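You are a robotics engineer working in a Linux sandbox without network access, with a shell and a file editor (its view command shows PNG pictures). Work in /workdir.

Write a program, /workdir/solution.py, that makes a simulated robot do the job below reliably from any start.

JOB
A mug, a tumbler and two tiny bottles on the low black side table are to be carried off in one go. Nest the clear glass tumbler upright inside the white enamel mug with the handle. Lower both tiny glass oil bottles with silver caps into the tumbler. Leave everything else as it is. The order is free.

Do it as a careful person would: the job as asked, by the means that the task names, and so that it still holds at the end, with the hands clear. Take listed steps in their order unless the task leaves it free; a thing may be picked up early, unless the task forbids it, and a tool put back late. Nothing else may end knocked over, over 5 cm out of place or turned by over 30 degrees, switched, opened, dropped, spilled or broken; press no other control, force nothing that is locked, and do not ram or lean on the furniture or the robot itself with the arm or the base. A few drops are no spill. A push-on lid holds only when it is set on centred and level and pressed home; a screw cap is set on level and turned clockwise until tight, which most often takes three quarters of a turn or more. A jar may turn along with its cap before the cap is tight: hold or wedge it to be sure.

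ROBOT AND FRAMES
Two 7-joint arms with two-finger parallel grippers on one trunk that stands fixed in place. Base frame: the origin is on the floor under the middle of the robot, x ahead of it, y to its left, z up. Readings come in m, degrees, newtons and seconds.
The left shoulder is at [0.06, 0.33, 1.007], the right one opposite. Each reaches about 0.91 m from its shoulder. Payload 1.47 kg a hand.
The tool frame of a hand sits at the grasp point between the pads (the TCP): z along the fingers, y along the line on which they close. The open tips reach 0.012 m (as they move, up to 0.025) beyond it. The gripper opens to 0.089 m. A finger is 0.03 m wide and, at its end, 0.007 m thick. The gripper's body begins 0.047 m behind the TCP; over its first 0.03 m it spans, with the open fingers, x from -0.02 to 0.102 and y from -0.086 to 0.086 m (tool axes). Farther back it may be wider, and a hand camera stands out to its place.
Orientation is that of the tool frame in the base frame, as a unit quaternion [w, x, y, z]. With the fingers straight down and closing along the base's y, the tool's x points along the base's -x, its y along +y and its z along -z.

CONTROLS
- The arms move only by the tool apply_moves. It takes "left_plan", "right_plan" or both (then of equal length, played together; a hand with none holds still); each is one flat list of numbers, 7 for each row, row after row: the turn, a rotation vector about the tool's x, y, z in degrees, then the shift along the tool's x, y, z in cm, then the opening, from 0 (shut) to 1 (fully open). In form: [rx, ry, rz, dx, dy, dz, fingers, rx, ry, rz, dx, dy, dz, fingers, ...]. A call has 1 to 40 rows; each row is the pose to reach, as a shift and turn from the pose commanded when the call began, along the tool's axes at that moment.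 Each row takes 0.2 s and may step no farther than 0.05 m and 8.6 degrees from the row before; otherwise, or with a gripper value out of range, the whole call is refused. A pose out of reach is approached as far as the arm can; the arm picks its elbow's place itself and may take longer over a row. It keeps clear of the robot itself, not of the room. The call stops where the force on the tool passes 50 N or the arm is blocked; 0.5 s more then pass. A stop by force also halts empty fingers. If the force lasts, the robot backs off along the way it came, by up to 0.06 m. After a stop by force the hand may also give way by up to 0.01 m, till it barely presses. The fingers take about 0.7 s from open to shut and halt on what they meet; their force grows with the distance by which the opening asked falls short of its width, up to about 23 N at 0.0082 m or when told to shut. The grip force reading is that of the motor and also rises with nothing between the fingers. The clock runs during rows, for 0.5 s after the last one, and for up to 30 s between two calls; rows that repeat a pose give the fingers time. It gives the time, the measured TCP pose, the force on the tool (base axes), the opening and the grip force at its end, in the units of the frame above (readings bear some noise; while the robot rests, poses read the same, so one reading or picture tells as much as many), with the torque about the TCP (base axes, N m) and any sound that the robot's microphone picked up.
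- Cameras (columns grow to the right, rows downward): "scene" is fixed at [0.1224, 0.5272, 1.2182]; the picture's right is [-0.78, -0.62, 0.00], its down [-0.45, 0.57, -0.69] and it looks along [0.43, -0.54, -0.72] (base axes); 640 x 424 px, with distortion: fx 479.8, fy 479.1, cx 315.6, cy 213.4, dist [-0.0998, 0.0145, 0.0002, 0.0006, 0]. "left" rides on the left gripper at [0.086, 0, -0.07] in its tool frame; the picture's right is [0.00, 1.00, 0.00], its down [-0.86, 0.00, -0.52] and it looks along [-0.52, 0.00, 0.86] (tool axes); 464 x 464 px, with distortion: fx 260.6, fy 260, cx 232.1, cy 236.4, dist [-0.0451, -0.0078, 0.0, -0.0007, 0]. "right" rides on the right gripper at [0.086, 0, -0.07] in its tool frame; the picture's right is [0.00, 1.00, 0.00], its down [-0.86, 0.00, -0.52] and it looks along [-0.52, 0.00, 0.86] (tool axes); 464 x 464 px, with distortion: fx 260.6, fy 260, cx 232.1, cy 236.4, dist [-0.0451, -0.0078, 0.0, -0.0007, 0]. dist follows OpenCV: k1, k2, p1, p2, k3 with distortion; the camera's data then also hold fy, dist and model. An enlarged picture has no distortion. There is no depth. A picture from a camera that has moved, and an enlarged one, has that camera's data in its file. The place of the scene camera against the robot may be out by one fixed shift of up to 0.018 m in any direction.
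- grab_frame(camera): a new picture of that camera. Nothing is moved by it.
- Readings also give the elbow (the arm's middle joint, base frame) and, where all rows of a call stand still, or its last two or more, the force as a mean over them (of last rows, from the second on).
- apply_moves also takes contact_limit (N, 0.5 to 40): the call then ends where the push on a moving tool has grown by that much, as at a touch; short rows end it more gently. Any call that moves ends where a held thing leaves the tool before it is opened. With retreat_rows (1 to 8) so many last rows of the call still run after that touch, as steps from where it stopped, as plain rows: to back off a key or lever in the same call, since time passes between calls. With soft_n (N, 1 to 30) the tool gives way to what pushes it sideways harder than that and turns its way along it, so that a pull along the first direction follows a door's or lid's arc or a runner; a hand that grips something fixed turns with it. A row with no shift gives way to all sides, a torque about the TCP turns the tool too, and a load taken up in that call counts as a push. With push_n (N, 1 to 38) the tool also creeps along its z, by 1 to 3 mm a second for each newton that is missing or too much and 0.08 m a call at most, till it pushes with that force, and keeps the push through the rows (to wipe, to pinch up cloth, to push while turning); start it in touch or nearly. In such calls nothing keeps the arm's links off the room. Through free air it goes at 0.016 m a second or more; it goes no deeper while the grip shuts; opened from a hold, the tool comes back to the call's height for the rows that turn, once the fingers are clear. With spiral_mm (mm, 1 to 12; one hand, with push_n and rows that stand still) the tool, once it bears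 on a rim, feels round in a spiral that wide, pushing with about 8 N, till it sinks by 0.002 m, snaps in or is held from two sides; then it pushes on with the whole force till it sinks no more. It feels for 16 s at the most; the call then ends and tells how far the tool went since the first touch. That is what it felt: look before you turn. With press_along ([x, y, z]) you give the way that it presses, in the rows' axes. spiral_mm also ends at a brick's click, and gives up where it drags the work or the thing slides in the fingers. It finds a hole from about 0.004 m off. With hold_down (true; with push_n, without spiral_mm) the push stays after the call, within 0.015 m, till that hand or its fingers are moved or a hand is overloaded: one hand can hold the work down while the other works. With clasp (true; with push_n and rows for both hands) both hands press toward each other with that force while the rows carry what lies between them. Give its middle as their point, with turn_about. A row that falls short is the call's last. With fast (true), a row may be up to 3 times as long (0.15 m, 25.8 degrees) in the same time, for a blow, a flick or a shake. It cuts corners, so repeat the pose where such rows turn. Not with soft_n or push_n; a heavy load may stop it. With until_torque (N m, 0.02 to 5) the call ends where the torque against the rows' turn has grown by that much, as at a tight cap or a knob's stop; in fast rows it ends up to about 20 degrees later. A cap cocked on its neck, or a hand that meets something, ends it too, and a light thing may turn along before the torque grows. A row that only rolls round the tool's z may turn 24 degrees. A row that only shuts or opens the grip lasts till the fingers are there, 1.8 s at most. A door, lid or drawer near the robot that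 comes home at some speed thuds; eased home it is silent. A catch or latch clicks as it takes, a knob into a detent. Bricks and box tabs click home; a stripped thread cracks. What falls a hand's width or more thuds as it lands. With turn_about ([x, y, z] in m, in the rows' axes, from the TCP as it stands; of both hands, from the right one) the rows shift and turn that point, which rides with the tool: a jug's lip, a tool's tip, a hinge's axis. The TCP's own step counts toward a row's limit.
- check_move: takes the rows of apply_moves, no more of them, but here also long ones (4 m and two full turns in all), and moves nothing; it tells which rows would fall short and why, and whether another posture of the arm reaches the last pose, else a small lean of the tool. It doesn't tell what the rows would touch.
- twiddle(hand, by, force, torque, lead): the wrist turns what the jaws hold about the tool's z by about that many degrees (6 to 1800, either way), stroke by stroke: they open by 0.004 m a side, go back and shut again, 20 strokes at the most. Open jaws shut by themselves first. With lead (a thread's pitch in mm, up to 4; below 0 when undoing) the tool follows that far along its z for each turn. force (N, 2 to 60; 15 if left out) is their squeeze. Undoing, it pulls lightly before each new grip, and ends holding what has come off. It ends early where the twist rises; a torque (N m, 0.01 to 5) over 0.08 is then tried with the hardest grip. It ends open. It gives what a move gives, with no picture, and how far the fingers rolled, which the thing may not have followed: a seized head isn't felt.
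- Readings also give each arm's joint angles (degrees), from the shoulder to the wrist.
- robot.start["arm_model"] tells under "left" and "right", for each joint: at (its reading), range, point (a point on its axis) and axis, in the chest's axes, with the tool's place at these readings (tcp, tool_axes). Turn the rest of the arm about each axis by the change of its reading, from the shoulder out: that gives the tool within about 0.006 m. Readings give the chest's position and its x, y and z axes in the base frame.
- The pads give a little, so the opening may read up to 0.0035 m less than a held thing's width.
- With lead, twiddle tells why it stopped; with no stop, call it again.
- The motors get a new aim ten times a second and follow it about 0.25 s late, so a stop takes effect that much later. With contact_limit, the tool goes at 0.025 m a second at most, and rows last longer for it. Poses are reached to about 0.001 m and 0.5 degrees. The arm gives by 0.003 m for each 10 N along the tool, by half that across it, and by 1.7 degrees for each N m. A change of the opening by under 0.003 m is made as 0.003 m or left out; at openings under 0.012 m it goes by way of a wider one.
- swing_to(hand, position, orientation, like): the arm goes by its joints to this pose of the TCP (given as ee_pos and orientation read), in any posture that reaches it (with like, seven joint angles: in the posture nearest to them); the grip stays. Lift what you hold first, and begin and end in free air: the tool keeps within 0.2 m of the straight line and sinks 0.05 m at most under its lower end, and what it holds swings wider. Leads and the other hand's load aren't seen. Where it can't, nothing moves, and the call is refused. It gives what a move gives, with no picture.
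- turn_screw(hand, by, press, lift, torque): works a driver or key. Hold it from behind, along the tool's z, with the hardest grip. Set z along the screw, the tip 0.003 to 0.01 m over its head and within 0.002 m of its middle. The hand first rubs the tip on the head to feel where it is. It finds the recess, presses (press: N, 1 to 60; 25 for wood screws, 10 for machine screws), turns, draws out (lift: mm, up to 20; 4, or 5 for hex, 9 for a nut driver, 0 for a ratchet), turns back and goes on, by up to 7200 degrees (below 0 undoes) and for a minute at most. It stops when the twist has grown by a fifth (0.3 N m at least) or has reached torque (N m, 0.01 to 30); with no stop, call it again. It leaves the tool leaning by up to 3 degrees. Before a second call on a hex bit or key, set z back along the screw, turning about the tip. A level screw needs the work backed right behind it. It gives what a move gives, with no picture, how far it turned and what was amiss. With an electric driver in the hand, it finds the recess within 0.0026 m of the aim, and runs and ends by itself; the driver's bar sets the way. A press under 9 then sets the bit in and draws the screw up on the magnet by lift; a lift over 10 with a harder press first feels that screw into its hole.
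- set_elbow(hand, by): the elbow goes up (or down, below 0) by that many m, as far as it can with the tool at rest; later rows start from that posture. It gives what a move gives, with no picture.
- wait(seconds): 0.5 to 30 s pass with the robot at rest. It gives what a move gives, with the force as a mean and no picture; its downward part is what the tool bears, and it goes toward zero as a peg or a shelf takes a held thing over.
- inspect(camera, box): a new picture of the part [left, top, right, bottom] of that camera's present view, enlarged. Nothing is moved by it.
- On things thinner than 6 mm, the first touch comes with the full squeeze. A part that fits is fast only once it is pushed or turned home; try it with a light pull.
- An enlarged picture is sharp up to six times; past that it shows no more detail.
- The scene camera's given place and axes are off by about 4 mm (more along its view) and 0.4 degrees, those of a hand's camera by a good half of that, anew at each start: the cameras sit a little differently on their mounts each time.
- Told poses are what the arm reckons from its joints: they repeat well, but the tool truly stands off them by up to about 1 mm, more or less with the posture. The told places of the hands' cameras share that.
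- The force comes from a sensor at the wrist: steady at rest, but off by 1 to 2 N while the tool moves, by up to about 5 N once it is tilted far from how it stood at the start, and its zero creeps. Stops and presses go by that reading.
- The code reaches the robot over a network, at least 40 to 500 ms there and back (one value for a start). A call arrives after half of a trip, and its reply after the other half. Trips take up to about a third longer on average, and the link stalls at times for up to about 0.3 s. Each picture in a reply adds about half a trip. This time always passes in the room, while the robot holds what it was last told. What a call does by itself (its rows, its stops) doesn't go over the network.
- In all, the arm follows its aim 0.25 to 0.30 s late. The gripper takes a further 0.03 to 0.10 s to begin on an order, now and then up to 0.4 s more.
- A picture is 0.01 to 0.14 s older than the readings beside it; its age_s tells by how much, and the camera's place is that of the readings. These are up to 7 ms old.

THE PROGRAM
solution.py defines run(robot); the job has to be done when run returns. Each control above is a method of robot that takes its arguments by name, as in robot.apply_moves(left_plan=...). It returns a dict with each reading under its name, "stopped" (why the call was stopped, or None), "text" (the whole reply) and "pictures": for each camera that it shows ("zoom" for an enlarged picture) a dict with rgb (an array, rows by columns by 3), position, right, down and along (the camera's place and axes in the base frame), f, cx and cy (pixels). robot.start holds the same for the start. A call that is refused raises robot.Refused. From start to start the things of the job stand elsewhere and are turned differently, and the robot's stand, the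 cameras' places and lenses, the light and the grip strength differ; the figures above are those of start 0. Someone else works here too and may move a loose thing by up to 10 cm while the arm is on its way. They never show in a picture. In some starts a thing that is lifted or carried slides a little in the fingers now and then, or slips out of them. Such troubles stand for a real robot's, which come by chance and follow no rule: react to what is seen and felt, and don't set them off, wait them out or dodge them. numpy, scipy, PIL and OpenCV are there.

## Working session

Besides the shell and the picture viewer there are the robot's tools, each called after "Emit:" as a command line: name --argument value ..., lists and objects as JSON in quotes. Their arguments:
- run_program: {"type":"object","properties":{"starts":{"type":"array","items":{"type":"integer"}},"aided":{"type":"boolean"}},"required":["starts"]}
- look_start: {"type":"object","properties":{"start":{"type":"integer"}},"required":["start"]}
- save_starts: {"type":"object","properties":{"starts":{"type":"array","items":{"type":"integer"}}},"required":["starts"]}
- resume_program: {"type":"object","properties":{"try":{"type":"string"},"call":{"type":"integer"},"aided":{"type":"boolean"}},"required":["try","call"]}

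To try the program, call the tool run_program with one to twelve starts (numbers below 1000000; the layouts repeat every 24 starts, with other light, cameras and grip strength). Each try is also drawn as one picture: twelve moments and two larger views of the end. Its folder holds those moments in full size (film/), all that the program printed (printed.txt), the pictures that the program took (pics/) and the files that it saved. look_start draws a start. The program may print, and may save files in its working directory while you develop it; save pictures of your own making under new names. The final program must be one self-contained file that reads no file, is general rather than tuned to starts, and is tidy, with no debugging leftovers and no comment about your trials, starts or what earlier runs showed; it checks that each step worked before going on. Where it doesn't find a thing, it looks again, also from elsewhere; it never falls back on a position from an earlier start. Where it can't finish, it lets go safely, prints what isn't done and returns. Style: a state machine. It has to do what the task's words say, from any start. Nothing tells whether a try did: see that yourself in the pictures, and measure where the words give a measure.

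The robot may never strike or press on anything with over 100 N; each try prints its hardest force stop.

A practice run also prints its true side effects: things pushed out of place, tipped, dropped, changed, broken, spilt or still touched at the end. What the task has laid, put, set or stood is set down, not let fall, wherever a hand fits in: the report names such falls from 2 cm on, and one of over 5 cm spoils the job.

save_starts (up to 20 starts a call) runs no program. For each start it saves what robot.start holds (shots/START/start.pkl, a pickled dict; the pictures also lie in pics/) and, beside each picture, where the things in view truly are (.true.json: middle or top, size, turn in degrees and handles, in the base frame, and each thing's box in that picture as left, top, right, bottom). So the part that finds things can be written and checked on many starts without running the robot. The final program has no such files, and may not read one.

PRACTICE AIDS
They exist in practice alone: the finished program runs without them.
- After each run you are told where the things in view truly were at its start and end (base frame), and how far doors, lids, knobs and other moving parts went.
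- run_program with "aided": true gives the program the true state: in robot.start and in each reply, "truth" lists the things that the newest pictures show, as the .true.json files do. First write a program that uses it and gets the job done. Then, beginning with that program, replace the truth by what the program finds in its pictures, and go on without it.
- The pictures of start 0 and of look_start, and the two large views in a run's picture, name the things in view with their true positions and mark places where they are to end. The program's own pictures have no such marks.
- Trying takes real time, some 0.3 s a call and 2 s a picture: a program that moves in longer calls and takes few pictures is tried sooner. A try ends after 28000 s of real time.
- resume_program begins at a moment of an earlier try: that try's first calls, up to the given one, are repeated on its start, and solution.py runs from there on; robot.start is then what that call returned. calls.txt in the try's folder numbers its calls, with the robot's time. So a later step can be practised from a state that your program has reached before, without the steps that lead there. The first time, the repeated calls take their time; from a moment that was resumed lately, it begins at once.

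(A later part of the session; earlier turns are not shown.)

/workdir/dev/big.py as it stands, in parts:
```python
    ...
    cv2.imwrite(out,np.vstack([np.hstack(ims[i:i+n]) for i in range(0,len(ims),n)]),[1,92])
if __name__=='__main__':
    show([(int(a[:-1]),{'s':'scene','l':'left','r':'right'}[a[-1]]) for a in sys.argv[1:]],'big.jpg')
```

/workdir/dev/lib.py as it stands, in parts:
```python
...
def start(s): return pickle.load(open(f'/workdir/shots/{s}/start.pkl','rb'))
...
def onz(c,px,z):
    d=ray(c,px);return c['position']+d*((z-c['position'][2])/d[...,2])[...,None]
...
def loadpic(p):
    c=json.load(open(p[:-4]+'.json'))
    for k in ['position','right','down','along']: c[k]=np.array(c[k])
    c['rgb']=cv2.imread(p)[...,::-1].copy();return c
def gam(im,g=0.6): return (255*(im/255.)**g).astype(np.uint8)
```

```bash
cd /workdir/dev; cat > xcore.py <<'E'
import numpy as np, cv2, time
from scipy.spatial.transform import Rotation as Rot
S=np.sqrt(.5)
U=np.array([S,-S,0]);V=np.array([S,S,0]);Z=np.array([0,0,1.])
RR=np.stack([U,V,Z],1)
def qmat(q): return Rot.from_quat([q[1],q[2],q[3],q[0]]).as_matrix()
def matq(R):
    q=Rot.from_matrix(R).as_quat();return [float(q[3]),float(q[0]),float(q[1]),float(q[2])]
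def down(yaw):
    return Rot.from_euler('z',yaw,degrees=True).as_matrix()@np.diag([-1.,1,-1])
def proj(c,P):
    P=np.asarray(P,float)-c['position']
    x=P@np.array(c['right']);y=P@np.array(c['down']);z=P@np.array(c['along'])
    x=x/z;y=y/z
    if c.get('dist') is not None:
        k1,k2,p1,p2,k3=c['dist'];r=np.minimum(x*x+y*y,2.5)
        g=1+k1*r+k2*r*r+k3*r**3
        x,y=x*g+2*p1*x*y+p2*(r+2*x*x),y*g+p1*(r+2*y*y)+2*p2*x*y
    return np.stack([c['f']*x+c['cx'],c.get('fy',c['f'])*y+c['cy']],-1)
class X:
    def __init__(s,robot):
        s.r=robot;s.st=dict(robot.start);s.open={h:min(1,s.st[h+'_opening']/0.0889) for h in('left','right')}
        s.pics=dict(robot.start['pictures'])
    def up(s,rep):
        s.st.update({k:v for k,v in rep.items()});s.pics.update(rep.get('pictures') or {});return rep
    def pose(s,h): return np.array(s.st[h+'_ee_pos']),qmat(s.st[h+'_orientation'])
    def go(s,h,p=None,R=None,op=None,step=0.04,hold=0,**kw):
        p0,R0=s.pose(h)
        p=p0 if p is None else np.array(p,float);R=R0 if R is None else R
        if op is not None: s.open[h]=min(1,op/0.0889)
        d=R0.T@(p-p0);rv=Rot.from_matrix(R0.T@R).as_rotvec(degrees=True)
        n=int(max(1,np.ceil(np.linalg.norm(d)/step),np.ceil(np.linalg.norm(rv)/8)))
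        rows=[[*(rv*k/n),*(d*100*k/n),s.open[h]] for k in list(range(1,n+1))+[n]*hold]
        t=time.time()
        rep=s.up(s.r.apply_moves(**{h+'_plan':[float(x) for r in rows for x in r]},**kw))
        p1,R1=s.pose(h)
        print(h,'go',p.round(4),'err',((p1-p)*1000).round(1),'rot',Rot.from_matrix(R.T@R1).magnitude().round(4)*57.3,'stop',rep['stopped'],'q',rep[h+'_joint angles'],'F',rep[h+'_contact_force'],'op',rep[h+'_opening'],rep[h+'_grip_force'],'clk',rep['clock'],'pics',list(rep.get('pictures') or []),round(time.time()-t,1))
        return rep
    def grab(s,c):
        return s.up(s.r.grab_frame(camera=c))['pictures'][c]
    def zoom(s,cn,P,rad,c=None):
        c=c or s.grab(cn)
        px=proj(c,P);r=rad*c['f']/((np.array(P)-c['position'])@c['along'])
        H,W=c['rgb'].shape[:2]
        box=[int(max(0,px[0]-r)),int(max(0,px[1]-r)),int(min(W,px[0]+r)),int(min(H,px[1]+r))]
        rep=s.r.inspect(camera=cn,box=box);z=rep['pictures']['zoom']
        print('zoom',cn,box,{k:(v.shape if k=='rgb' else v) for k,v in z.items()})
        return z
E
cat > e1.py <<'E'
def run(robot):
    x=X(robot)
    O=np.array([0.4674,0.2822,0])
    B=lambda u,v,z:O+RR@[u,v,z]
    # gripper seen from the scene camera
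    sc=x.pics['scene']
    P=np.array([0.46,-0.25,0.84])
    rep=x.go('right',P,down(50));print(rep['text'])
    for w in [0.0889,0.04,0.016]:
        x.go('right',op=w,hold=3)
        x.zoom('scene',P+[0,0,0.05],0.13,sc)
    x.go('right',P,down(-35))
    x.zoom('scene',P+[0,0,0.05],0.15,sc)
    x.go('right',[0.45,-0.3,0.84],down(0),op=0.0889)
    T=np.array([0.482,0.084,0.496])
    x.go('left',T+[0,0,0.24],down(0))
    c=x.grab('left');x.zoom('left',T,0.075,c)
    x.go('left',T+[0,0,0.24],down(-45))
    x.go('left',T+[0,0,0.14],down(-45))
    c=x.grab('left');x.zoom('left',T,0.075,c)
    x.go('left',T+[0,0,0.24],down(0))
    x.go('left',O+[0,0,0.73],down(0))
    x.go('left',O+[0,0,0.63],down(0))
    c=x.grab('left');x.zoom('left',O+[0,0,0.49],0.075,c)
    x.go('left',O+[0,0,0.76],down(0))
    x.go('right',B(0.37,-0.25,0.80),down(30))
    c=x.grab('right');x.zoom('right',B(0.41,-0.12,0.48),0.08,c)
    x.go('right',B(0.38,-0.22,0.68),down(30))
    c=x.grab('right');x.zoom('right',B(0.41,-0.12,0.48),0.06,c)
    print(robot.check_move(right_plan=[0,0,0,-60,0,0,1]))
E
cat xcore.py e1.py > ../solution.py
```

```text
(no output)
```

Emit:
run_program --starts '[13]' --aided true

```text
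start 13: the program crashed; ended at 2 s after 1 calls; force stops 0; side effects: none; picture: runs/003_start13/film.png
truly, at the start (base frame, m): tumbler middle [0.482, 0.084, 0.496], turned 67.0 degrees; enamel mug middle [0.456, 0.294, 0.49], turned 135.0 degrees; small oil bottle middle [0.682, -0.117, 0.461], turned -135.0 degrees; small oil bottle middle [0.665, -0.078, 0.47], turned -135.0 degrees; mixer channel one fader middle [0.711, -0.24, 0.786], slid to 0.045 (shut 0.0, open 0.06); mixer channel one mute key middle [0.74, -0.212, 0.793], slid to -0.0 (shut 0.0, open 0.002); mixer channel one pan knob middle [0.759, -0.193, 0.81], turned to -0.0 degrees (shut -135.0, open 135.0); mixer channel one bass knob middle [0.782, -0.17, 0.82], turned to -0.0 degrees (shut -135.0, open 135.0); wire head massager middle [0.726, -0.04, 0.585], turned -135.0 degrees; mixer channel one mid knob middle [0.805, -0.146, 0.83], turned to -0.0 degrees (shut -135.0, open 135.0); hand cream tube middle [0.543, -0.018, 0.553], turned -75.0 degrees; mixer channel one treble knob middle [0.829, -0.123, 0.841], turned to -0.0 degrees (shut -135.0, open 135.0); floor lamp middle [0.276, 0.474, 0.904], turned -45.0 degrees; oil bottle cap middle [0.665, -0.078, 0.495], turned -135.0 degrees; oil bottle cap middle [0.682, -0.117, 0.475], turned -135.0 degrees; mixer channel one cue knob middle [0.852, -0.1, 0.851], turned to -135.0 degrees (shut -135.0, open 135.0)
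truly, at the end (base frame, m): tumbler middle [0.482, 0.084, 0.496], turned 67.0 degrees; enamel mug middle [0.456, 0.294, 0.49], turned 135.0 degrees; small oil bottle middle [0.682, -0.117, 0.461], turned -135.0 degrees; small oil bottle middle [0.665, -0.078, 0.47], turned -135.0 degrees; mixer channel one fader middle [0.711, -0.24, 0.786], slid to 0.045 (shut 0.0, open 0.06); mixer channel three fader middle [0.72, -0.31, 0.773], slid to -0.0 (shut 0.0, open 0.06); mixer channel two fader middle [0.731, -0.26, 0.786], slid to 0.045 (shut 0.0, open 0.06); mixer channel one mute key middle [0.74, -0.212, 0.793], slid to -0.0 (shut 0.0, open 0.002); mixer channel one pan knob middle [0.759, -0.193, 0.81], turned to -0.0 degrees (shut -135.0, open 135.0); floor lamp middle [0.276, 0.474, 0.904], turned -45.0 degrees; mixer channel one bass knob middle [0.782, -0.17, 0.82], turned to -0.0 degrees (shut -135.0, open 135.0); mixer channel one mid knob middle [0.805, -0.146, 0.83], turned to -0.0 degrees (shut -135.0, open 135.0); memory stick middle [0.405, 0.163, 0.454], turned -25.0 degrees; cable marker middle [0.389, 0.142, 0.452], turned -115.0 degrees; mixer channel one treble knob middle [0.829, -0.123, 0.841], turned to -0.0 degrees (shut -135.0, open 135.0); hand cream tube middle [0.543, -0.018, 0.553], turned -75.0 degrees
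truly, parts that move: mixer channel one fader slides from 0 (shut) to 60 (open) mm: 45 at the start, 45 to 45 on the way, 45 at the end; mixer channel one mute key slides from 0 (shut) to 2 (open) mm: -0 at the start, -0 to -0 on the way, -0 at the end; mixer channel one pan knob turns from -135 (shut) to 135 (open) degrees: -0 at the start, -0 to -0 on the way, -0 at the end; mixer channel one bass knob turns from -135 (shut) to 135 (open) degrees: -0 at the start, -0 to -0 on the way, -0 at the end; mixer channel one mid knob turns from -135 (shut) to 135 (open) degrees: -0 at the start, -0 to -0 on the way, -0 at the end; mixer channel one treble knob turns from -135 (shut) to 135 (open) degrees: -0 at the start, -0 to -0 on the way, -0 at the end; mixer channel one cue knob turns from -135 (shut) to 135 (open) degrees: -135 at the start, -135 to -135 on the way, -135 at the end; mixer channel three fader slides from 0 (shut) to 60 (open) mm: -0 at the start, -0 to -0 on the way, -0 at the end
Traceback (most recent call last):
  File "solution.py", line 56, in run
    rep=x.go('right',P,down(50));print(rep['text'])
  File "solution.py", line 37, in go
    print(h,'go',p.round(4),'err',((p1-p)*1000).round(1),'rot',Rot.from_matrix(R.T@R1).magnitude().round(4)*57.3,'stop',rep['stopped'],'q',rep[h+'_joint angles'],'F',rep[h+'_contact_force'],'op',rep[h+'_opening'],rep[h+'_grip_force'],'clk',rep['clock'],'pics',list(rep.get('pictures') or []),round(time.time()-t,1))
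                                                               ^^^^^^^^^^^^^^^^^^^^^^^^^^^^^^^^^^^^^^^^^
AttributeError: 'float' object has no attribute 'round'
```

```bash
cd /workdir/dev; sed -i "s/Rot.from_matrix(R.T@R1).magnitude().round(4)\*57.3/round(Rot.from_matrix(R.T@R1).magnitude()*57.3,2)/" xcore.py; cat xcore.py e1.py > ../solution.py; grep -c "round(Rot" ../solution.py
```

```text
1
```

Emit:
run_program --starts '[13]' --aided true

```text
start 13: the program ran to its end; ended at 34 s after 30 calls; force stops 0; side effects: none; picture: runs/004_start13/film.png
truly, at the start (base frame, m): tumbler middle [0.482, 0.084, 0.496], turned 67.0 degrees; enamel mug middle [0.456, 0.294, 0.49], turned 135.0 degrees; small oil bottle middle [0.682, -0.117, 0.461], turned -135.0 degrees; small oil bottle middle [0.665, -0.078, 0.47], turned -135.0 degrees; mixer channel one fader middle [0.711, -0.24, 0.786], slid to 0.045 (shut 0.0, open 0.06); mixer channel one mute key middle [0.74, -0.212, 0.793], slid to -0.0 (shut 0.0, open 0.002); mixer channel one pan knob middle [0.759, -0.193, 0.81], turned to -0.0 degrees (shut -135.0, open 135.0); mixer channel one bass knob middle [0.782, -0.17, 0.82], turned to -0.0 degrees (shut -135.0, open 135.0); wire head massager middle [0.726, -0.04, 0.585], turned -135.0 degrees; mixer channel one mid knob middle [0.805, -0.146, 0.83], turned to -0.0 degrees (shut -135.0, open 135.0); hand cream tube middle [0.543, -0.018, 0.553], turned -75.0 degrees; mixer channel one treble knob middle [0.829, -0.123, 0.841], turned to -0.0 degrees (shut -135.0, open 135.0); floor lamp middle [0.276, 0.474, 0.904], turned -45.0 degrees; oil bottle cap middle [0.665, -0.078, 0.495], turned -135.0 degrees; oil bottle cap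 middle [0.682, -0.117, 0.475], turned -135.0 degrees; mixer channel one cue knob middle [0.852, -0.1, 0.851], turned to -135.0 degrees (shut -135.0, open 135.0)
truly, at the end (base frame, m): tumbler middle [0.482, 0.084, 0.496], turned 67.0 degrees; enamel mug middle [0.456, 0.294, 0.49], turned 135.0 degrees; small oil bottle middle [0.682, -0.117, 0.461], turned -135.0 degrees; small oil bottle middle [0.665, -0.078, 0.47], turned -135.0 degrees; wire head massager middle [0.726, -0.04, 0.585], turned -135.0 degrees; hand cream tube middle [0.543, -0.018, 0.553], turned -75.0 degrees; mixer channel one fader middle [0.711, -0.24, 0.786], slid to 0.045 (shut 0.0, open 0.06); mixer channel one mute key middle [0.74, -0.212, 0.793], slid to -0.0 (shut 0.0, open 0.002); oil bottle cap middle [0.665, -0.078, 0.495], turned -135.0 degrees; oil bottle cap middle [0.682, -0.117, 0.475], turned -135.0 degrees; hand cream cap middle [0.543, -0.018, 0.462], turned -75.0 degrees; floor lamp middle [0.276, 0.474, 0.904], turned -45.0 degrees; phone handset middle [0.693, 0.178, 0.586], turned -47.0 degrees; bag of cashews middle [0.634, 0.314, 0.503]; desk phone hash key middle [0.744, 0.06, 0.506], slid to -0.0 (shut 0.0, open 0.002); desk phone nine key middle [0.754, 0.07, 0.522], slid to -0.0 (shut 0.0, open 0.002)
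truly, parts that move: mixer channel one fader slides from 0 (shut) to 60 (open) mm: 45 at the start, 45 to 45 on the way, 45 at the end; mixer channel one mute key slides from 0 (shut) to 2 (open) mm: -0 at the start, -0 to -0 on the way, -0 at the end; mixer channel one pan knob turns from -135 (shut) to 135 (open) degrees: -0 at the start, -0 to -0 on the way, -0 at the end; mixer channel one bass knob turns from -135 (shut) to 135 (open) degrees: -0 at the start, -0 to -0 on the way, -0 at the end; mixer channel one mid knob turns from -135 (shut) to 135 (open) degrees: -0 at the start, -0 to -0 on the way, -0 at the end; mixer channel one treble knob turns from -135 (shut) to 135 (open) degrees: -0 at the start, -0 to -0 on the way, -0 at the end; mixer channel one cue knob turns from -135 (shut) to 135 (open) degrees: -135 at the start, -135 to -135 on the way, -135 at the end; desk phone one key slides from 0 (shut) to 2 (open) mm: -0 at the start, -0 to -0 on the way, -0 at the end
bottle', 'centre': [0.682, -0.117, 0.461], 'size': [0.024, 0.024, 0.022], 'yaw': -135.0, 'tilt': 0, 'foot_top_z': [0.45, 0.472]}, {'name': 'small oil bottle', 'centre': [0.665, -0.078, 0.47], 'size': [0.024, 0.024, 0.04], 'yaw': -135.0, 'tilt': 0, 'foot_top_z': [0.45, 0.49]}, {'name': 'wire head massager', 'centre': [0.726, -0.04, 0.585], 'size': [0.094, 0.09, 0.27], 'yaw': -135.0, 'tilt': 0, 'foot_top_z': [0.45, 0.72]}, {'name': 'hand cream tube', 'centre': [0.543, -0.018, 0.553], 'size': [0.07, 0.048, 0.155], 'yaw': -75.0, 'tilt': 180, 'foot_top_z': [0.476, 0.631]}, {'name': 'mixer channel one fader', 'centre': [0.711, -0.24, 0.786], 'handles': [[0.711, -0.24, 0.787]], 'moves': 'slides', 'axis': [0.67, 0.68, 0.3], 'now': 0.045, 'shut_open': [0.0, 0.06]}, {'name': 'mixer channel one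 mute key', 'centre': [0.74, -0.212, 0.793], 'handles': [[0.739, -0.212, 0.796]], 'moves': 'slides', 'axis': [0.21, 0.21, -0.95], 'now': -0.0, 'shut_open': [0.0, 0.002]}, {'name': 'oil bottle cap', 'centre': [0.665, -0.078, 0.495], 'size': [0.016, 0.015, 0.01], 'yaw': -135.0, 'tilt': 0, 'foot_top_z': [0.49, 0.5]}, {'name': 'mixer channel one pan knob', 'centre': [0.759, -0.193, 0.81], 'handles': [[0.758, -0.193, 0.811]], 'moves': 'turns', 'axis': [0.21, 0.21, -0.95], 'pivot': [0.761, -0.191, 0.801], 'now': -0.0, 'shut_open': [-135.0, 135.0]}, {'name': 'oil bottle cap', 'centre': [0.682, -0.117, 0.475], 'size': [0.016, 0.015, 0.006], 'yaw': -135.0, 'tilt': 0, 'foot_top_z': [0.473, 0.478]}, {'name': 'mixer channel one bass knob', 'centre': [0.782, -0.17, 0.82], 'handles': [[0.782, -0.17, 0.821]], 'moves': 'turns', 'axis': [0.21, 0.21, -0.95], 'pivot': [0.784, -0.168, 0.812], 'now': -0.0, 'shut_open': [-135.0, 135.0]}, {'name': 'hand cream cap', 'centre': [0.543, -0.018, 0.462], 'size': [0.046, 0.046, 0.025], 'yaw': -75.0, 'tilt': 180, 'foot_top_z': [0.45, 0.475]}, {'name': 'mixer channel one mid knob', 'centre': [0.805, -0.146, 0.83], 'handles': [[0.805, -0.147, 0.832]], 'moves': 'turns', 'axis': [0.21, 0.21, -0.95], 'pivot': [0.807, -0.145, 0.822], 'now': -0.0, 'shut_open': [-135.0, 135.0]}, {'name': 'floor lamp', 'centre': [0.276, 0.474, 0.904], 'size': [0.326, 0.318, 1.808], 'yaw': -45.0, 'tilt': 0, 'foot_top_z': [0.0, 1.808]}, {'name': 'mixer channel one treble knob', 'centre': [0.829, -0.123, 0.841], 'handles': [[0.828, -0.123, 0.842]], 'moves': 'turns', 'axis': [0.21, 0.21, -0.95], 'pivot': [0.83, -0.121, 0.832], 'now': -0.0, 'shut_open': [-135.0, 135.0]}], 'pictures': {}}
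```

```bash
cd /workdir/runs/004_start13; ls . pics; cut -c1-420 printed.txt; cat calls.txt | cut -c1-150| head -20; cat > /workdir/dev/sheet.py <<'E'
import cv2,numpy as np,sys
def sheet(files,out,n=3,size=620,g=0.7):
    ims=[]
    for f in files:
        im=cv2.imread(f) if isinstance(f,str) else f
        if isinstance(f,str): im=(255*(im/255.)**g).astype(np.uint8)
        s=size/max(im.shape[:2]);im=cv2.resize(im,None,fx=s,fy=s,interpolation=cv2.INTER_CUBIC if s>1 else cv2.INTER_AREA)
        im=cv2.copyMakeBorder(im,0,size-im.shape[0],0,size-im.shape[1],0)
        if isinstance(f,str): cv2.putText(im,f.split('/')[-1],(5,18),0,0.55,(0,255,255),1)
        ims.append(im)
    while len(ims)%n: ims.append(ims[0]*0)
    cv2.imwrite(out,np.vstack([np.hstack(ims[i:i+n]) for i in range(0,len(ims),n)]),[1,92])
if __name__=='__main__':
    sheet(sys.argv[3:],'/workdir/dev/sheet.jpg',int(sys.argv[1]),int(sys.argv[2]))
E
python3 /workdir/dev/sheet.py 2 800 $(ls pics/*zoom*.png | head -4)
```

```text
.:
calls.txt
film
film.png
pics
printed.txt
solution.py

pics:
000_left.json
000_left.png
000_right.json
000_right.png
000_scene.json
000_scene.png
003_zoom.json
003_zoom.png
006_zoom.json
006_zoom.png
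008_zoom.json
008_zoom.png
011_zoom.json
011_zoom.png
014_left.json
014_left.png
015_zoom.json
015_zoom.png
019_left.json
019_left.png
020_zoom.json
020_zoom.png
025_left.json
025_left.png
026_zoom.json
026_zoom.png
030_right.json
030_right.png
031_zoom.json
031_zoom.png
033_right.json
033_right.png
034_zoom.json
034_zoom.png
right go [ 0.46 -0.25  0.84] err [-0.8 -0.4  0.8] rot 0.3 stop None q [-75.9, 53.3, 93.7, 135.3, -60.3, 66.8, -175.7] F [0.0, -0.2, -0.2] op 0.0888 0.0 clk 2.1 pics [] 2.8
clock: 2.1
left_ee_pos: [0.3549, 0.1653, 0.8254]
left_orientation: [0.0, 0.001, 1.0, -0.001]
left_contact_force: [-0.2, -0.1, 0.1]
left_torque: [0.01, -0.03, -0.01]
left_opening: 0.0888
left_grip_force: 0.0
left_joint angles: [43.4, -10.8, -14.9, 154.7, -4.7, 35.8, -147.5]
left_elbow: [0.0648, 0.3431, 1.3042]
right_ee_pos: [0.4592, -0.2504, 0.8408]
right_orientation: [0.002, -0.424, 0.906, 0.001]
right_contact_force: [0.0, -0.2, -0.2]
right_torque: [0.02, 0.0, 0.0]
right_opening: 0.0888
right_grip_force: 0.0
right_joint angles: [-75.9, 53.3, 93.7, 135.3, -60.3, 66.8, -175.7]
right_elbow: [0.168, -0.543, 1.1849]
right joints allow a turn about the tool's z of: [360.0, 0.0]
chest position: [-0.0002, -0.0, 1.0071]
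chest axes: [[1.0, -0.0001, 0.0], [0.0001, 1.0, 0.0001], [0.0, -0.0001, 1.0]]
right go [ 0.4592 -0.2504  0.8408] err [ 0.4  0.3 -0.5] rot 0.25 stop None q [-75.5, 53.3, 93.4, 135.0, -60.2, 67.1, -175.5] F [0.1, -0.1, -0.1] op 0.0888 0.1 clk 3.7 pics [] 1.5
zoom scene [295, 1, 622, 329] {'position': array([ 0.2238, -0.5606,  1.057 ]), 'right': array([ 0.9387, -0.3448,  0.    ]), 'down': array([-0.17  , -0.4628, -0.87  ]), 'along': array([ 0.3   ,  0.8167, -0.493 ]), 'f': 627.6, 'cx': 215.3, 'cy': 274.8, 'age_s': 0.053, 'rgb': (422, 640, 3)}
right go [ 0.4596 -0.2501  0.8403] err [0.  0.1 0. ] rot 0.0 stop None q [-75.5, 53.3, 93.4, 135.0, -60.2, 67.1, -175.5] F [0.1, -0.2, -0.2] op 0.04 0.0 clk 6.0 pics [] 2.1
zoom scene [295, 1, 622, 329] {'position': array([ 0.2238, -0.5606,  1.057 ]), 'right': array([ 0.9387, -0.3448,  0.    ]), 'down': array([-0.17  , -0.4628, -0.87  ]), 'along': array([ 0.3   ,  0.8167, -0.493 ]), 'f': 627.6, 'cx': 215.3, 'cy': 274.8, 'age_s': 0.065, 'rgb': (422, 640, 3)}
right go [ 0.4596 -0.25    0.8403] err [ 0.  -0.1  0. ] rot 0.0 stop None q [-75.5, 53.3, 93.4, 135.0, -60.2, 67.1, -175.5] F [0.0, -0.2, -0.3] op 0.0163 0.1 clk 8.5 pics [] 2.3
zoom scene [295, 1, 622, 329] {'position': array([ 0.2238, -0.5606,  1.057 ]), 'right': array([ 0.9387, -0.3448,  0.    ]), 'down': array([-0.17  , -0.4628, -0.87  ]), 'along': array([ 0.3   ,  0.8167, -0.493 ]), 'f': 627.6, 'cx': 215.3, 'cy': 274.8, 'age_s': 0.051, 'rgb': (422, 640, 3)}
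right go [ 0.46 -0.25  0.84] err [0.4 0.  0.3] rot 0.16 stop None q [-76.6, 35.7, 90.3, 136.6, -46.1, 54.1, -99.7] F [-0.2, 0.1, -0.2] op 0.0161 0.0 clk 11.8 pics [] 3.5
zoom scene [269, 0, 640, 354] {'position': array([ 0.2238, -0.5606,  1.057 ]), 'right': array([ 0.9387, -0.3448,  0.    ]), 'down': array([-0.17  , -0.4628, -0.87  ]), 'along': array([ 0.3   ,  0.8167, -0.493 ]), 'f': 578.5, 'cx': 248.6, 'cy': 255.7, 'age_s': 0.099, 'rgb': (422, 640, 3)}
right go [ 0.45 -0.3   0.84] err [-0.1  0.2 -0.4] rot 0.28 stop None q [-87.1, 45.5, 94.9, 139.3, -55.0, 60.5, -135.3] F [0.3, -0.2, -0.3] op 0.0888 0.2 clk 14.0 pics [] 2.3
left go [0.482 0.084 0.736] err [-0.1  0.3 -0.3] rot 0.11 stop None q [40.8, 27.3, -10.2, 124.1, 9.6, 29.3, -156.7] F [0.1, 0.0, 0.1] op 0.0888 0.2 clk 15.9 pics [] 2.2
zoom left [169, 100, 295, 226] {'position': array([0.3969, 0.084 , 0.8051]), 'right': array([ 8.e-04,  1.e+00, -3.e-04]), 'down': array([ 8.562e-01, -6.000e-04,  5.166e-01]), 'along': array([ 5.166e-01, -6.000e-04, -8.562e-01]), 'f': 939.7, 'cx': 231.9, 'cy': 501.5, 'age_s': 0.021, 'rgb': (464, 464, 3)}
left go [0.482 0.084 0.736] err [ 0.1 -0.9  0.4] rot 0.14 stop None q [0.9, 30.7, 28.7, 123.0, -27.4, 32.4, -175.2] F [-0.3, 0.3, 0.1] op 0.0888 0.0 clk 18.7 pics [] 2.4
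left go [0.482 0.084 0.636] err [ 0.1  1.6 -0.4] rot 0.35 stop None q [3.6, 47.0, 23.0, 117.3, -43.9, 24.4, -163.7] F [-0.2, 0.2, 0.4] op 0.0888 0.1 clk 20.2 pics [] 2.7
zoom left [143, 109, 318, 284] {'position': array([0.4213, 0.1453, 0.7054]), 'right': array([ 7.036e-01,  7.106e-01, -4.000e-04]), 'down': array([ 0.609 , -0.6028,  0.5154]), 'along': array([ 0.366 , -0.3629, -0.857 ]), 'f': 678.5, 'cx': 235.9, 'cy': 338.6, 'age_s': 0.029, 'rgb': (464, 464, 3)}
left go [0.482 0.084 0.736] err [-0.8 -0.6  0. ] rot 0.34 stop None q [3.5, 29.9, 26.1, 123.5, -25.0, 31.5, -132.0] F [-0.3, 0.1, 0.2] op 0.0888 0.1 clk 22.9 pics [] 2.8
left go [0.4674 0.2822 0.73  ] err [ 0.5 -0.2  0. ] rot 0.51 stop None q [-22.8, 20.5, 26.2, 140.4, -22.4, 22.6, -157.4] F [0.2, 0.1, 0.0] op 0.0888 0.0 clk 25.0 pics [] 4.0
left go [0.4674 0.2822 0.63  ] err [ 0.7  0.3 -0.3] rot 0.28 stop None q [-7.9, 38.5, 8.7, 134.0, -34.7, 9.8, -146.8] F [0.3, 0.5, 0.7] op 0.0888 0.1 clk 26.4 pics [] 4.7
zoom left [143, 108, 318, 283] {'position': array([0.3825, 0.2828, 0.6995]), 'right': array([0.0022, 1.    , 0.0031]), 'down': array([ 0.8587, -0.0034,  0.5124]), 'along': array([ 0.5124,  0.0015, -0.8588]), 'f': 678.5, 'cx': 235.9, 'cy': 341.4, 'age_s': 0.034, 'rgb': (464, 464, 3)}
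left go [0.4674 0.2822 0.76  ] err [-1.2  0.1 -0.3] rot 0.43 stop None q [-25.4, 14.7, 30.2, 141.5, -16.9, 26.6, -160.6] F [0.1, 0.4, 0.5] op 0.0888 0.0 clk 28.9 pics [] 5.3
right go [ 0.5523 -0.1562  0.8   ] err [-0.1 -0.2 -0.3] rot 0.12 stop None q [-41.9, 55.8, 73.2, 111.5, -61.2, 64.6, -152.2] F [0.1, -0.3, -0.1] op 0.0888 0.1 clk 30.9 pics [] 5.0
zoom right [182, 182, 275, 275] {'position': array([ 0.4775, -0.1993,  0.8704]), 'right': array([-0.4996,  0.8663,  0.0013]), 'down': array([0.7414, 0.4267, 0.5179]), 'along': array([ 0.448 ,  0.2597, -0.8555]), 'f': 1292.7, 'cx': 249.9, 'cy': 271.4, 'age_s': 0.034, 'rgb': (464, 464, 3)}
right go [ 0.5805 -0.1421  0.68  ] err [-0.4  1.2  0.6] rot 0.09 stop None q [-29.9, 68.3, 59.3, 101.3, -71.3, 57.4, -150.1] F [-0.3, -0.3, -0.2] op 0.0888 0.0 clk 33.2 pics [] 2.9
zoom right [181, 207, 276, 301] {'position': array([ 0.5054, -0.1847,  0.7508]), 'right': array([-0.4999,  0.8661,  0.0011]), 'down': array([0.7411, 0.4271, 0.5182]), 'along': array([ 0.4483,  0.2599, -0.8553]), 'f': 1266.5, 'cx': 249.5, 'cy': 145.5, 'age_s': 0.024, 'rgb': (464, 464, 3)}
{'stopped': None, 'text': 'right hand would fall short: row 1 (row 1: joint 7 at its end (1 is at the shoulder); short by 0.432 m and 0.0 degrees; no clear posture reaches the last pose from here)', 'right hand would fall short': 'row 1 (row 1: joint 7 at its end (1 is at the shoulder); short by 0.432 m and 0.0 degrees; no clear posture reaches the last pose from here)', 'truth': [{'name': 'tumbler', 'centre': [0.482
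1 2.1 s apply_moves
2 3.7 s apply_moves
3 3.9 s inspect
4 6.0 s apply_moves
5 6.4 s inspect
6 8.5 s apply_moves
7 8.7 s inspect
8 11.8 s apply_moves
9 12.1 s inspect
10 14.0 s apply_moves
11 15.9 s apply_moves
12 16.2 s grab_frame
13 16.6 s inspect
14 18.7 s apply_moves
15 20.2 s apply_moves
16 20.5 s grab_frame
17 20.8 s inspect
18 22.9 s apply_moves
19 25.0 s apply_moves
20 26.4 s apply_moves
```

View /workdir/dev/sheet.jpg

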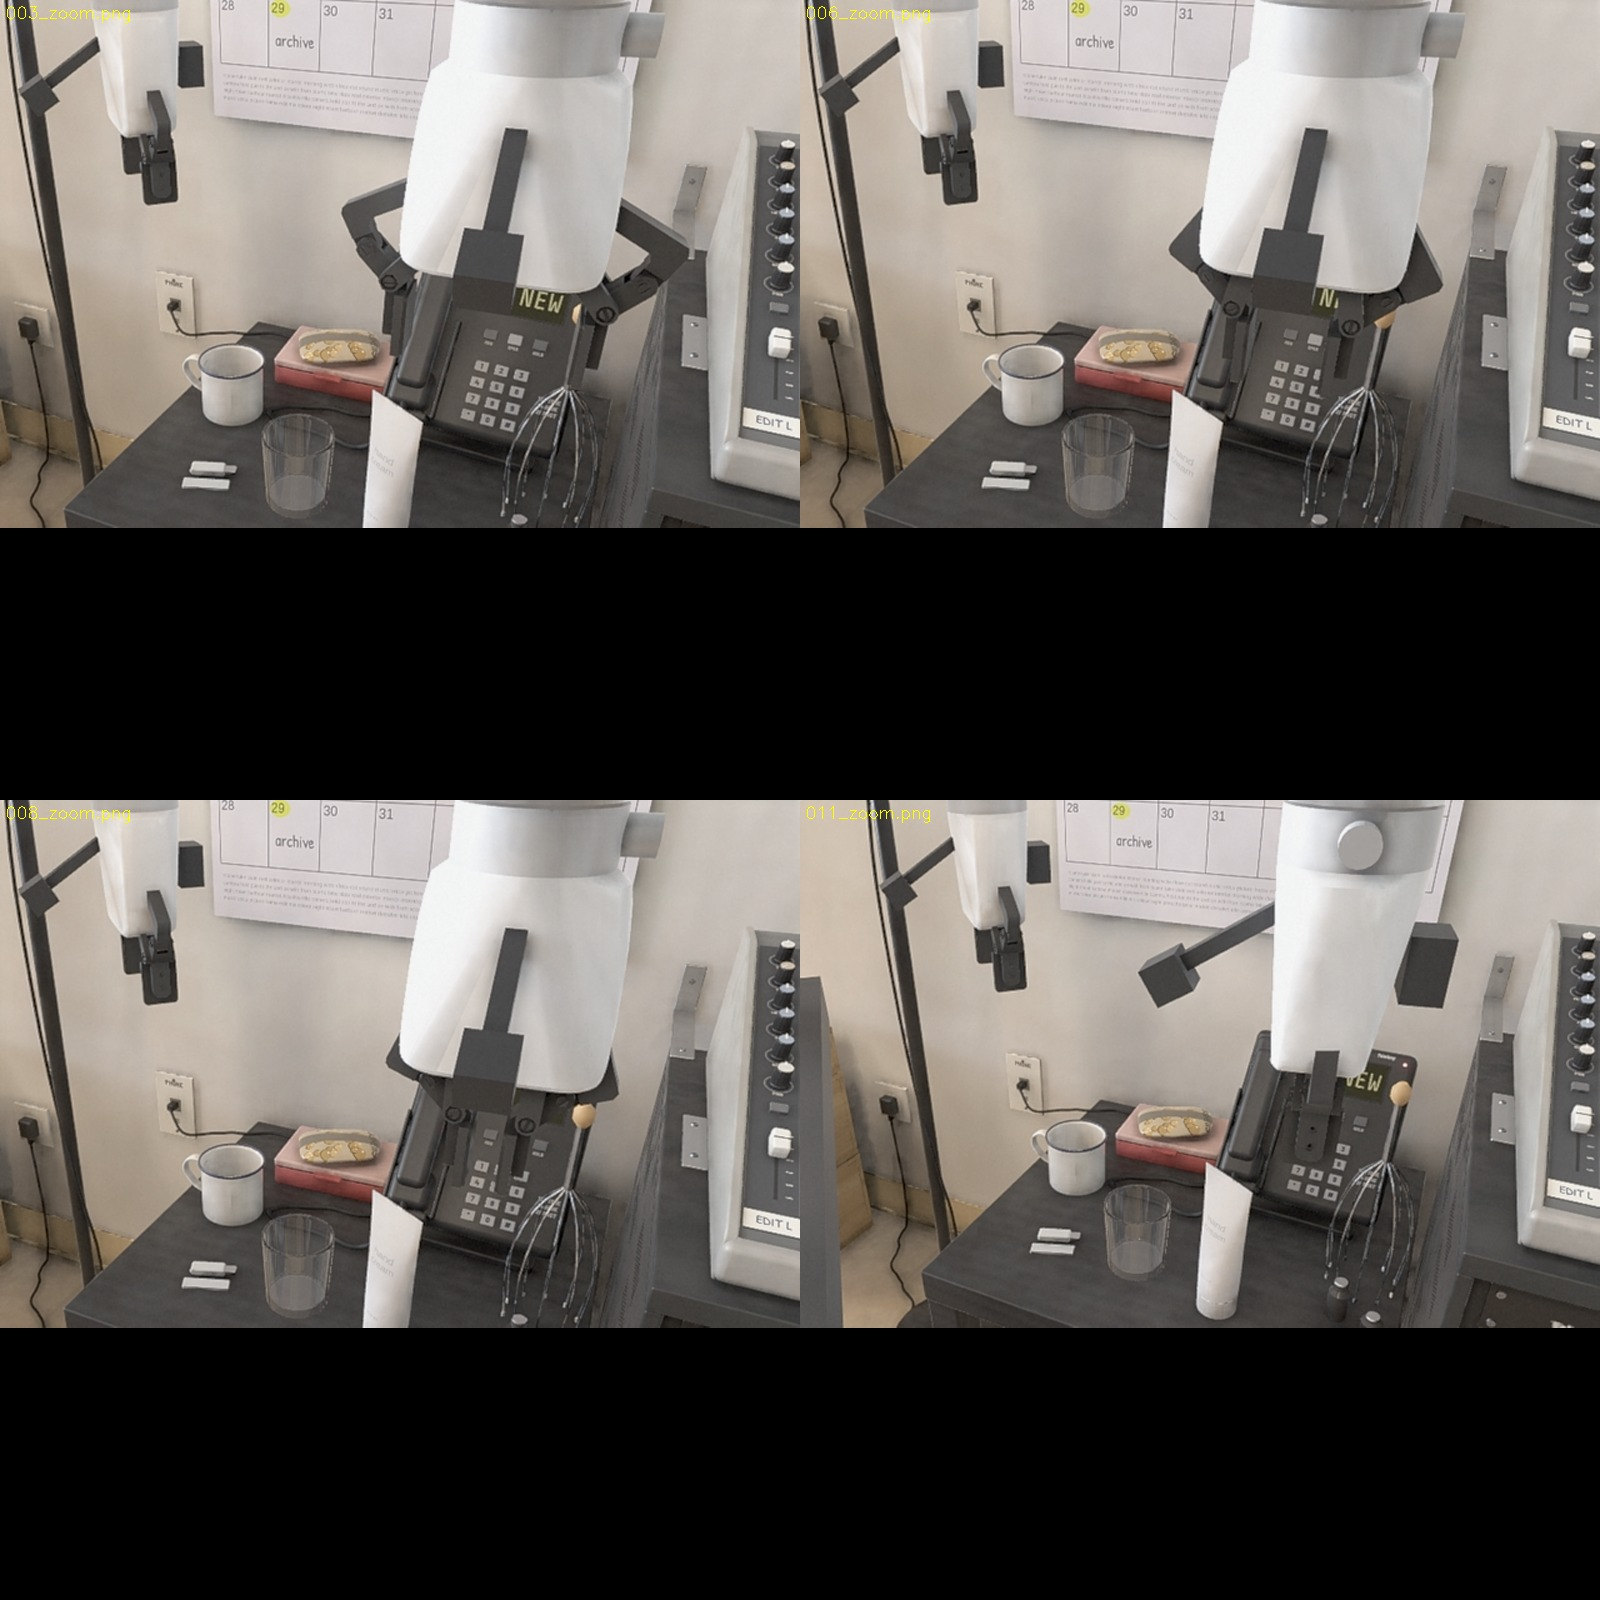

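```bash
cd /workdir/runs/004_start13/pics; python3 /workdir/dev/sheet.py 3 620 015_zoom.png 020_zoom.png 026_zoom.png 031_zoom.png 033_right.png 034_zoom.png
```

```text
(no output)
```

View /workdir/dev/sheet.jpg

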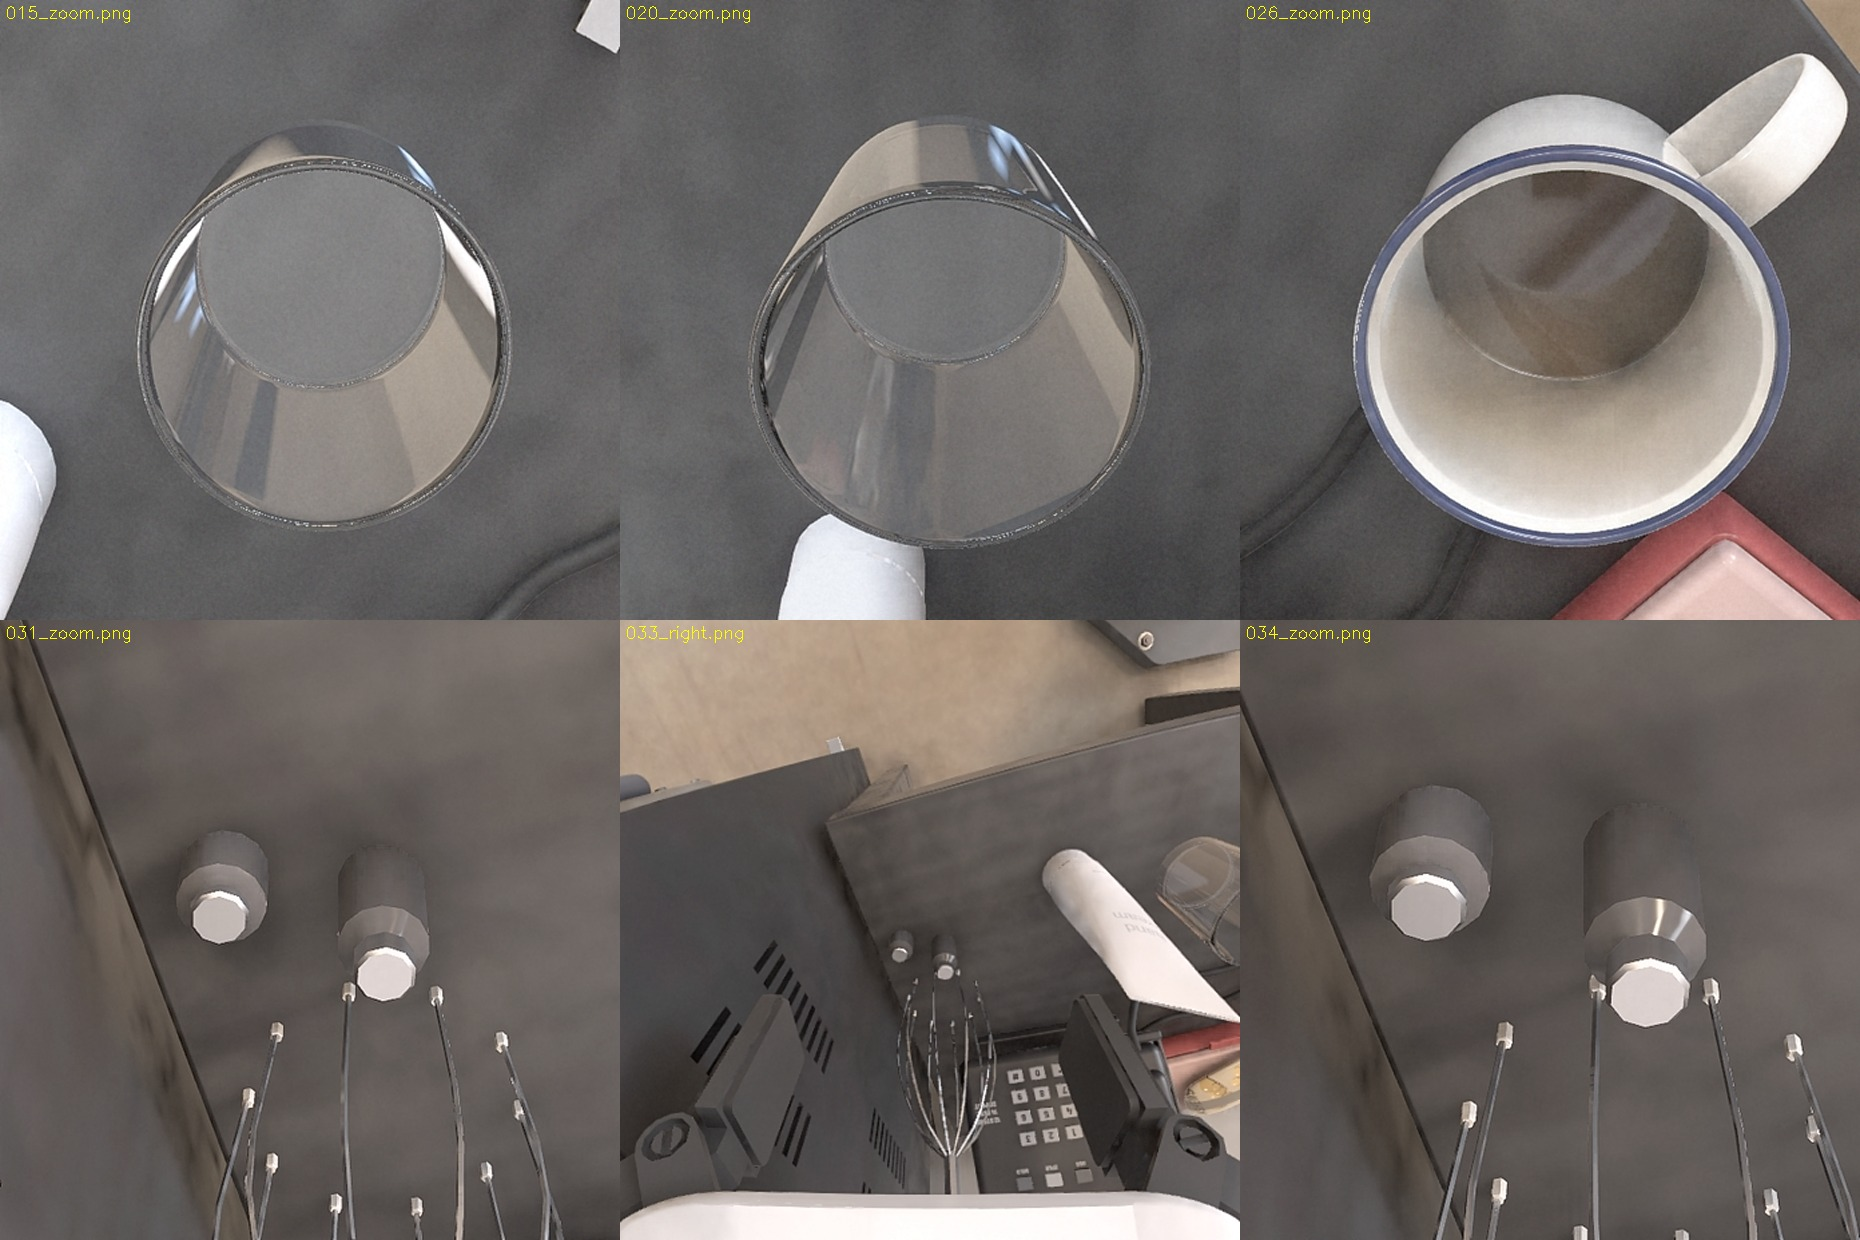

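```bash
cd /workdir/dev; cat > t2.py <<'E'
from lib import *
from xcore import down
P=np.array([0.4596,-0.25,0.8403])
ims=[]
for f,yaw,ax,off in [('003',50,1,0),('008',50,1,0),('011',-35,0,0)]:
    c=loadpic(f'../runs/004_start13/pics/{f}_zoom.png');R=down(yaw)
    a=np.arange(-0.11,0.13,0.0004);z=np.arange(-0.22,0.05,0.0004)
    A,Zz=np.meshgrid(a,z);G=P+A[...,None]*R[:,ax]+Zz[...,None]*R[:,2]
    px=proj(c,G).astype(np.float32)
    im=gam(cv2.remap(c['rgb'],px[...,0],px[...,1],cv2.INTER_CUBIC),0.5)[...,::-1].copy()
    for x in np.arange(-0.1,0.13,0.02):
        for y in np.arange(-0.22,0.05,0.02):
            cv2.circle(im,(int((x+.11)/.0004),int((y+.22)/.0004)),2,(0,0,255) if abs(x)<1e-6 or abs(y)<1e-6 else (255,128,0),-1)
    ims.append(im)
cv2.imwrite('t.png',np.hstack(ims))
E
python3 t2.py
cat > t3.py <<'E'
from lib import *
from scipy.optimize import least_squares
d='../runs/004_start13/pics/'
def fit(f,pts,z,off):
    c=loadpic(d+f+'_zoom.png');px=(np.array(pts)-off+.5)*464/620-.5
    P=onz(c,px,z)[:,:2]
    r=least_squares(lambda x:np.linalg.norm(P-x[:2],axis=1)-x[2],[*P.mean(0),.04]);return r.x.round(4),abs(r.fun).max().round(4)
print('rim outer',fit('015',[(138,345),(511,345),(325,157),(325,532)],0.542,(0,0)),fit('020',[(749,370),(1151,370),(950,187),(950,550)],0.542,(620,0)))
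print('rim inner',fit('015',[(151,345),(498,345),(325,169),(325,520)],0.542,(0,0)))
for z in (0.455,0.46,0.465):
  print('floor',z,fit('015',[(198,265),(444,265),(321,387),(240,357),(405,355)],z,(0,0)),fit('020',[(826,255),(1065,255),(945,364),(858,328),(1030,332)],z,(620,0)))
print('foot',fit('020',[(940,115),(880,131),(1000,128),(850,160)],0.45,(620,0)),fit('015',[(320,119),(260,135),(380,134)],0.45,(0,0)))
print('mug outer',fit('026',[(1354,345),(1790,345),(1572,144),(1572,548)],0.529,(1240,0)))
print('mug blue inner',fit('026',[(1367,345),(1776,345),(1572,160),(1572,533)],0.529,(1240,0)))
print('mug inner',fit('026',[(1381,345),(1762,345),(1572,170),(1572,520)],0.527,(1240,0)))
print('mug floor',fit('026',[(1423,245),(1709,245),(1567,380),(1465,340),(1670,338)],0.457,(1240,0)))
print('capA',fit('034',[(1618,997),(1682,997),(1650,966),(1650,1026)],0.50,(1240,620)))
print('capB',fit('034',[(1397,911),(1459,911),(1428,882),(1428,940)],0.478,(1240,620)))
E
python3 t3.py
```

```text
rim outer (array([0.4783, 0.0869, 0.04  ]), np.float64(0.0004)) (array([0.4825, 0.0887, 0.0404]), np.float64(0.0001))
rim inner (array([0.4779, 0.0869, 0.0373]), np.float64(0.0005))
floor 0.455 (array([0.48  , 0.0869, 0.0336]), np.float64(0.0003)) (array([0.4839, 0.0874, 0.0341]), np.float64(0.0003))
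floor 0.46 (array([0.4788, 0.0869, 0.0331]), np.float64(0.0003)) (array([0.4826, 0.0885, 0.0334]), np.float64(0.0003))
floor 0.465 (array([0.4776, 0.0868, 0.0326]), np.float64(0.0002)) (array([0.4814, 0.0897, 0.0327]), np.float64(0.0003))
foot (array([0.4805, 0.0896, 0.0337]), np.float64(0.0003)) (array([0.4779, 0.0867, 0.0349]), np.float64(0.0))
mug outer (array([0.4637, 0.2866, 0.0452]), np.float64(0.0003))
mug blue inner (array([0.4629, 0.2865, 0.042 ]), np.float64(0.0001))
mug inner (array([0.4629, 0.2865, 0.0396]), np.float64(0.0001))
mug floor (array([0.4618, 0.2864, 0.0392]), np.float64(0.0003))
capA (array([ 0.6639, -0.0765,  0.0064]), np.float64(0.0005))
capB (array([ 0.6817, -0.1154,  0.0065]), np.float64(0.0004))
```

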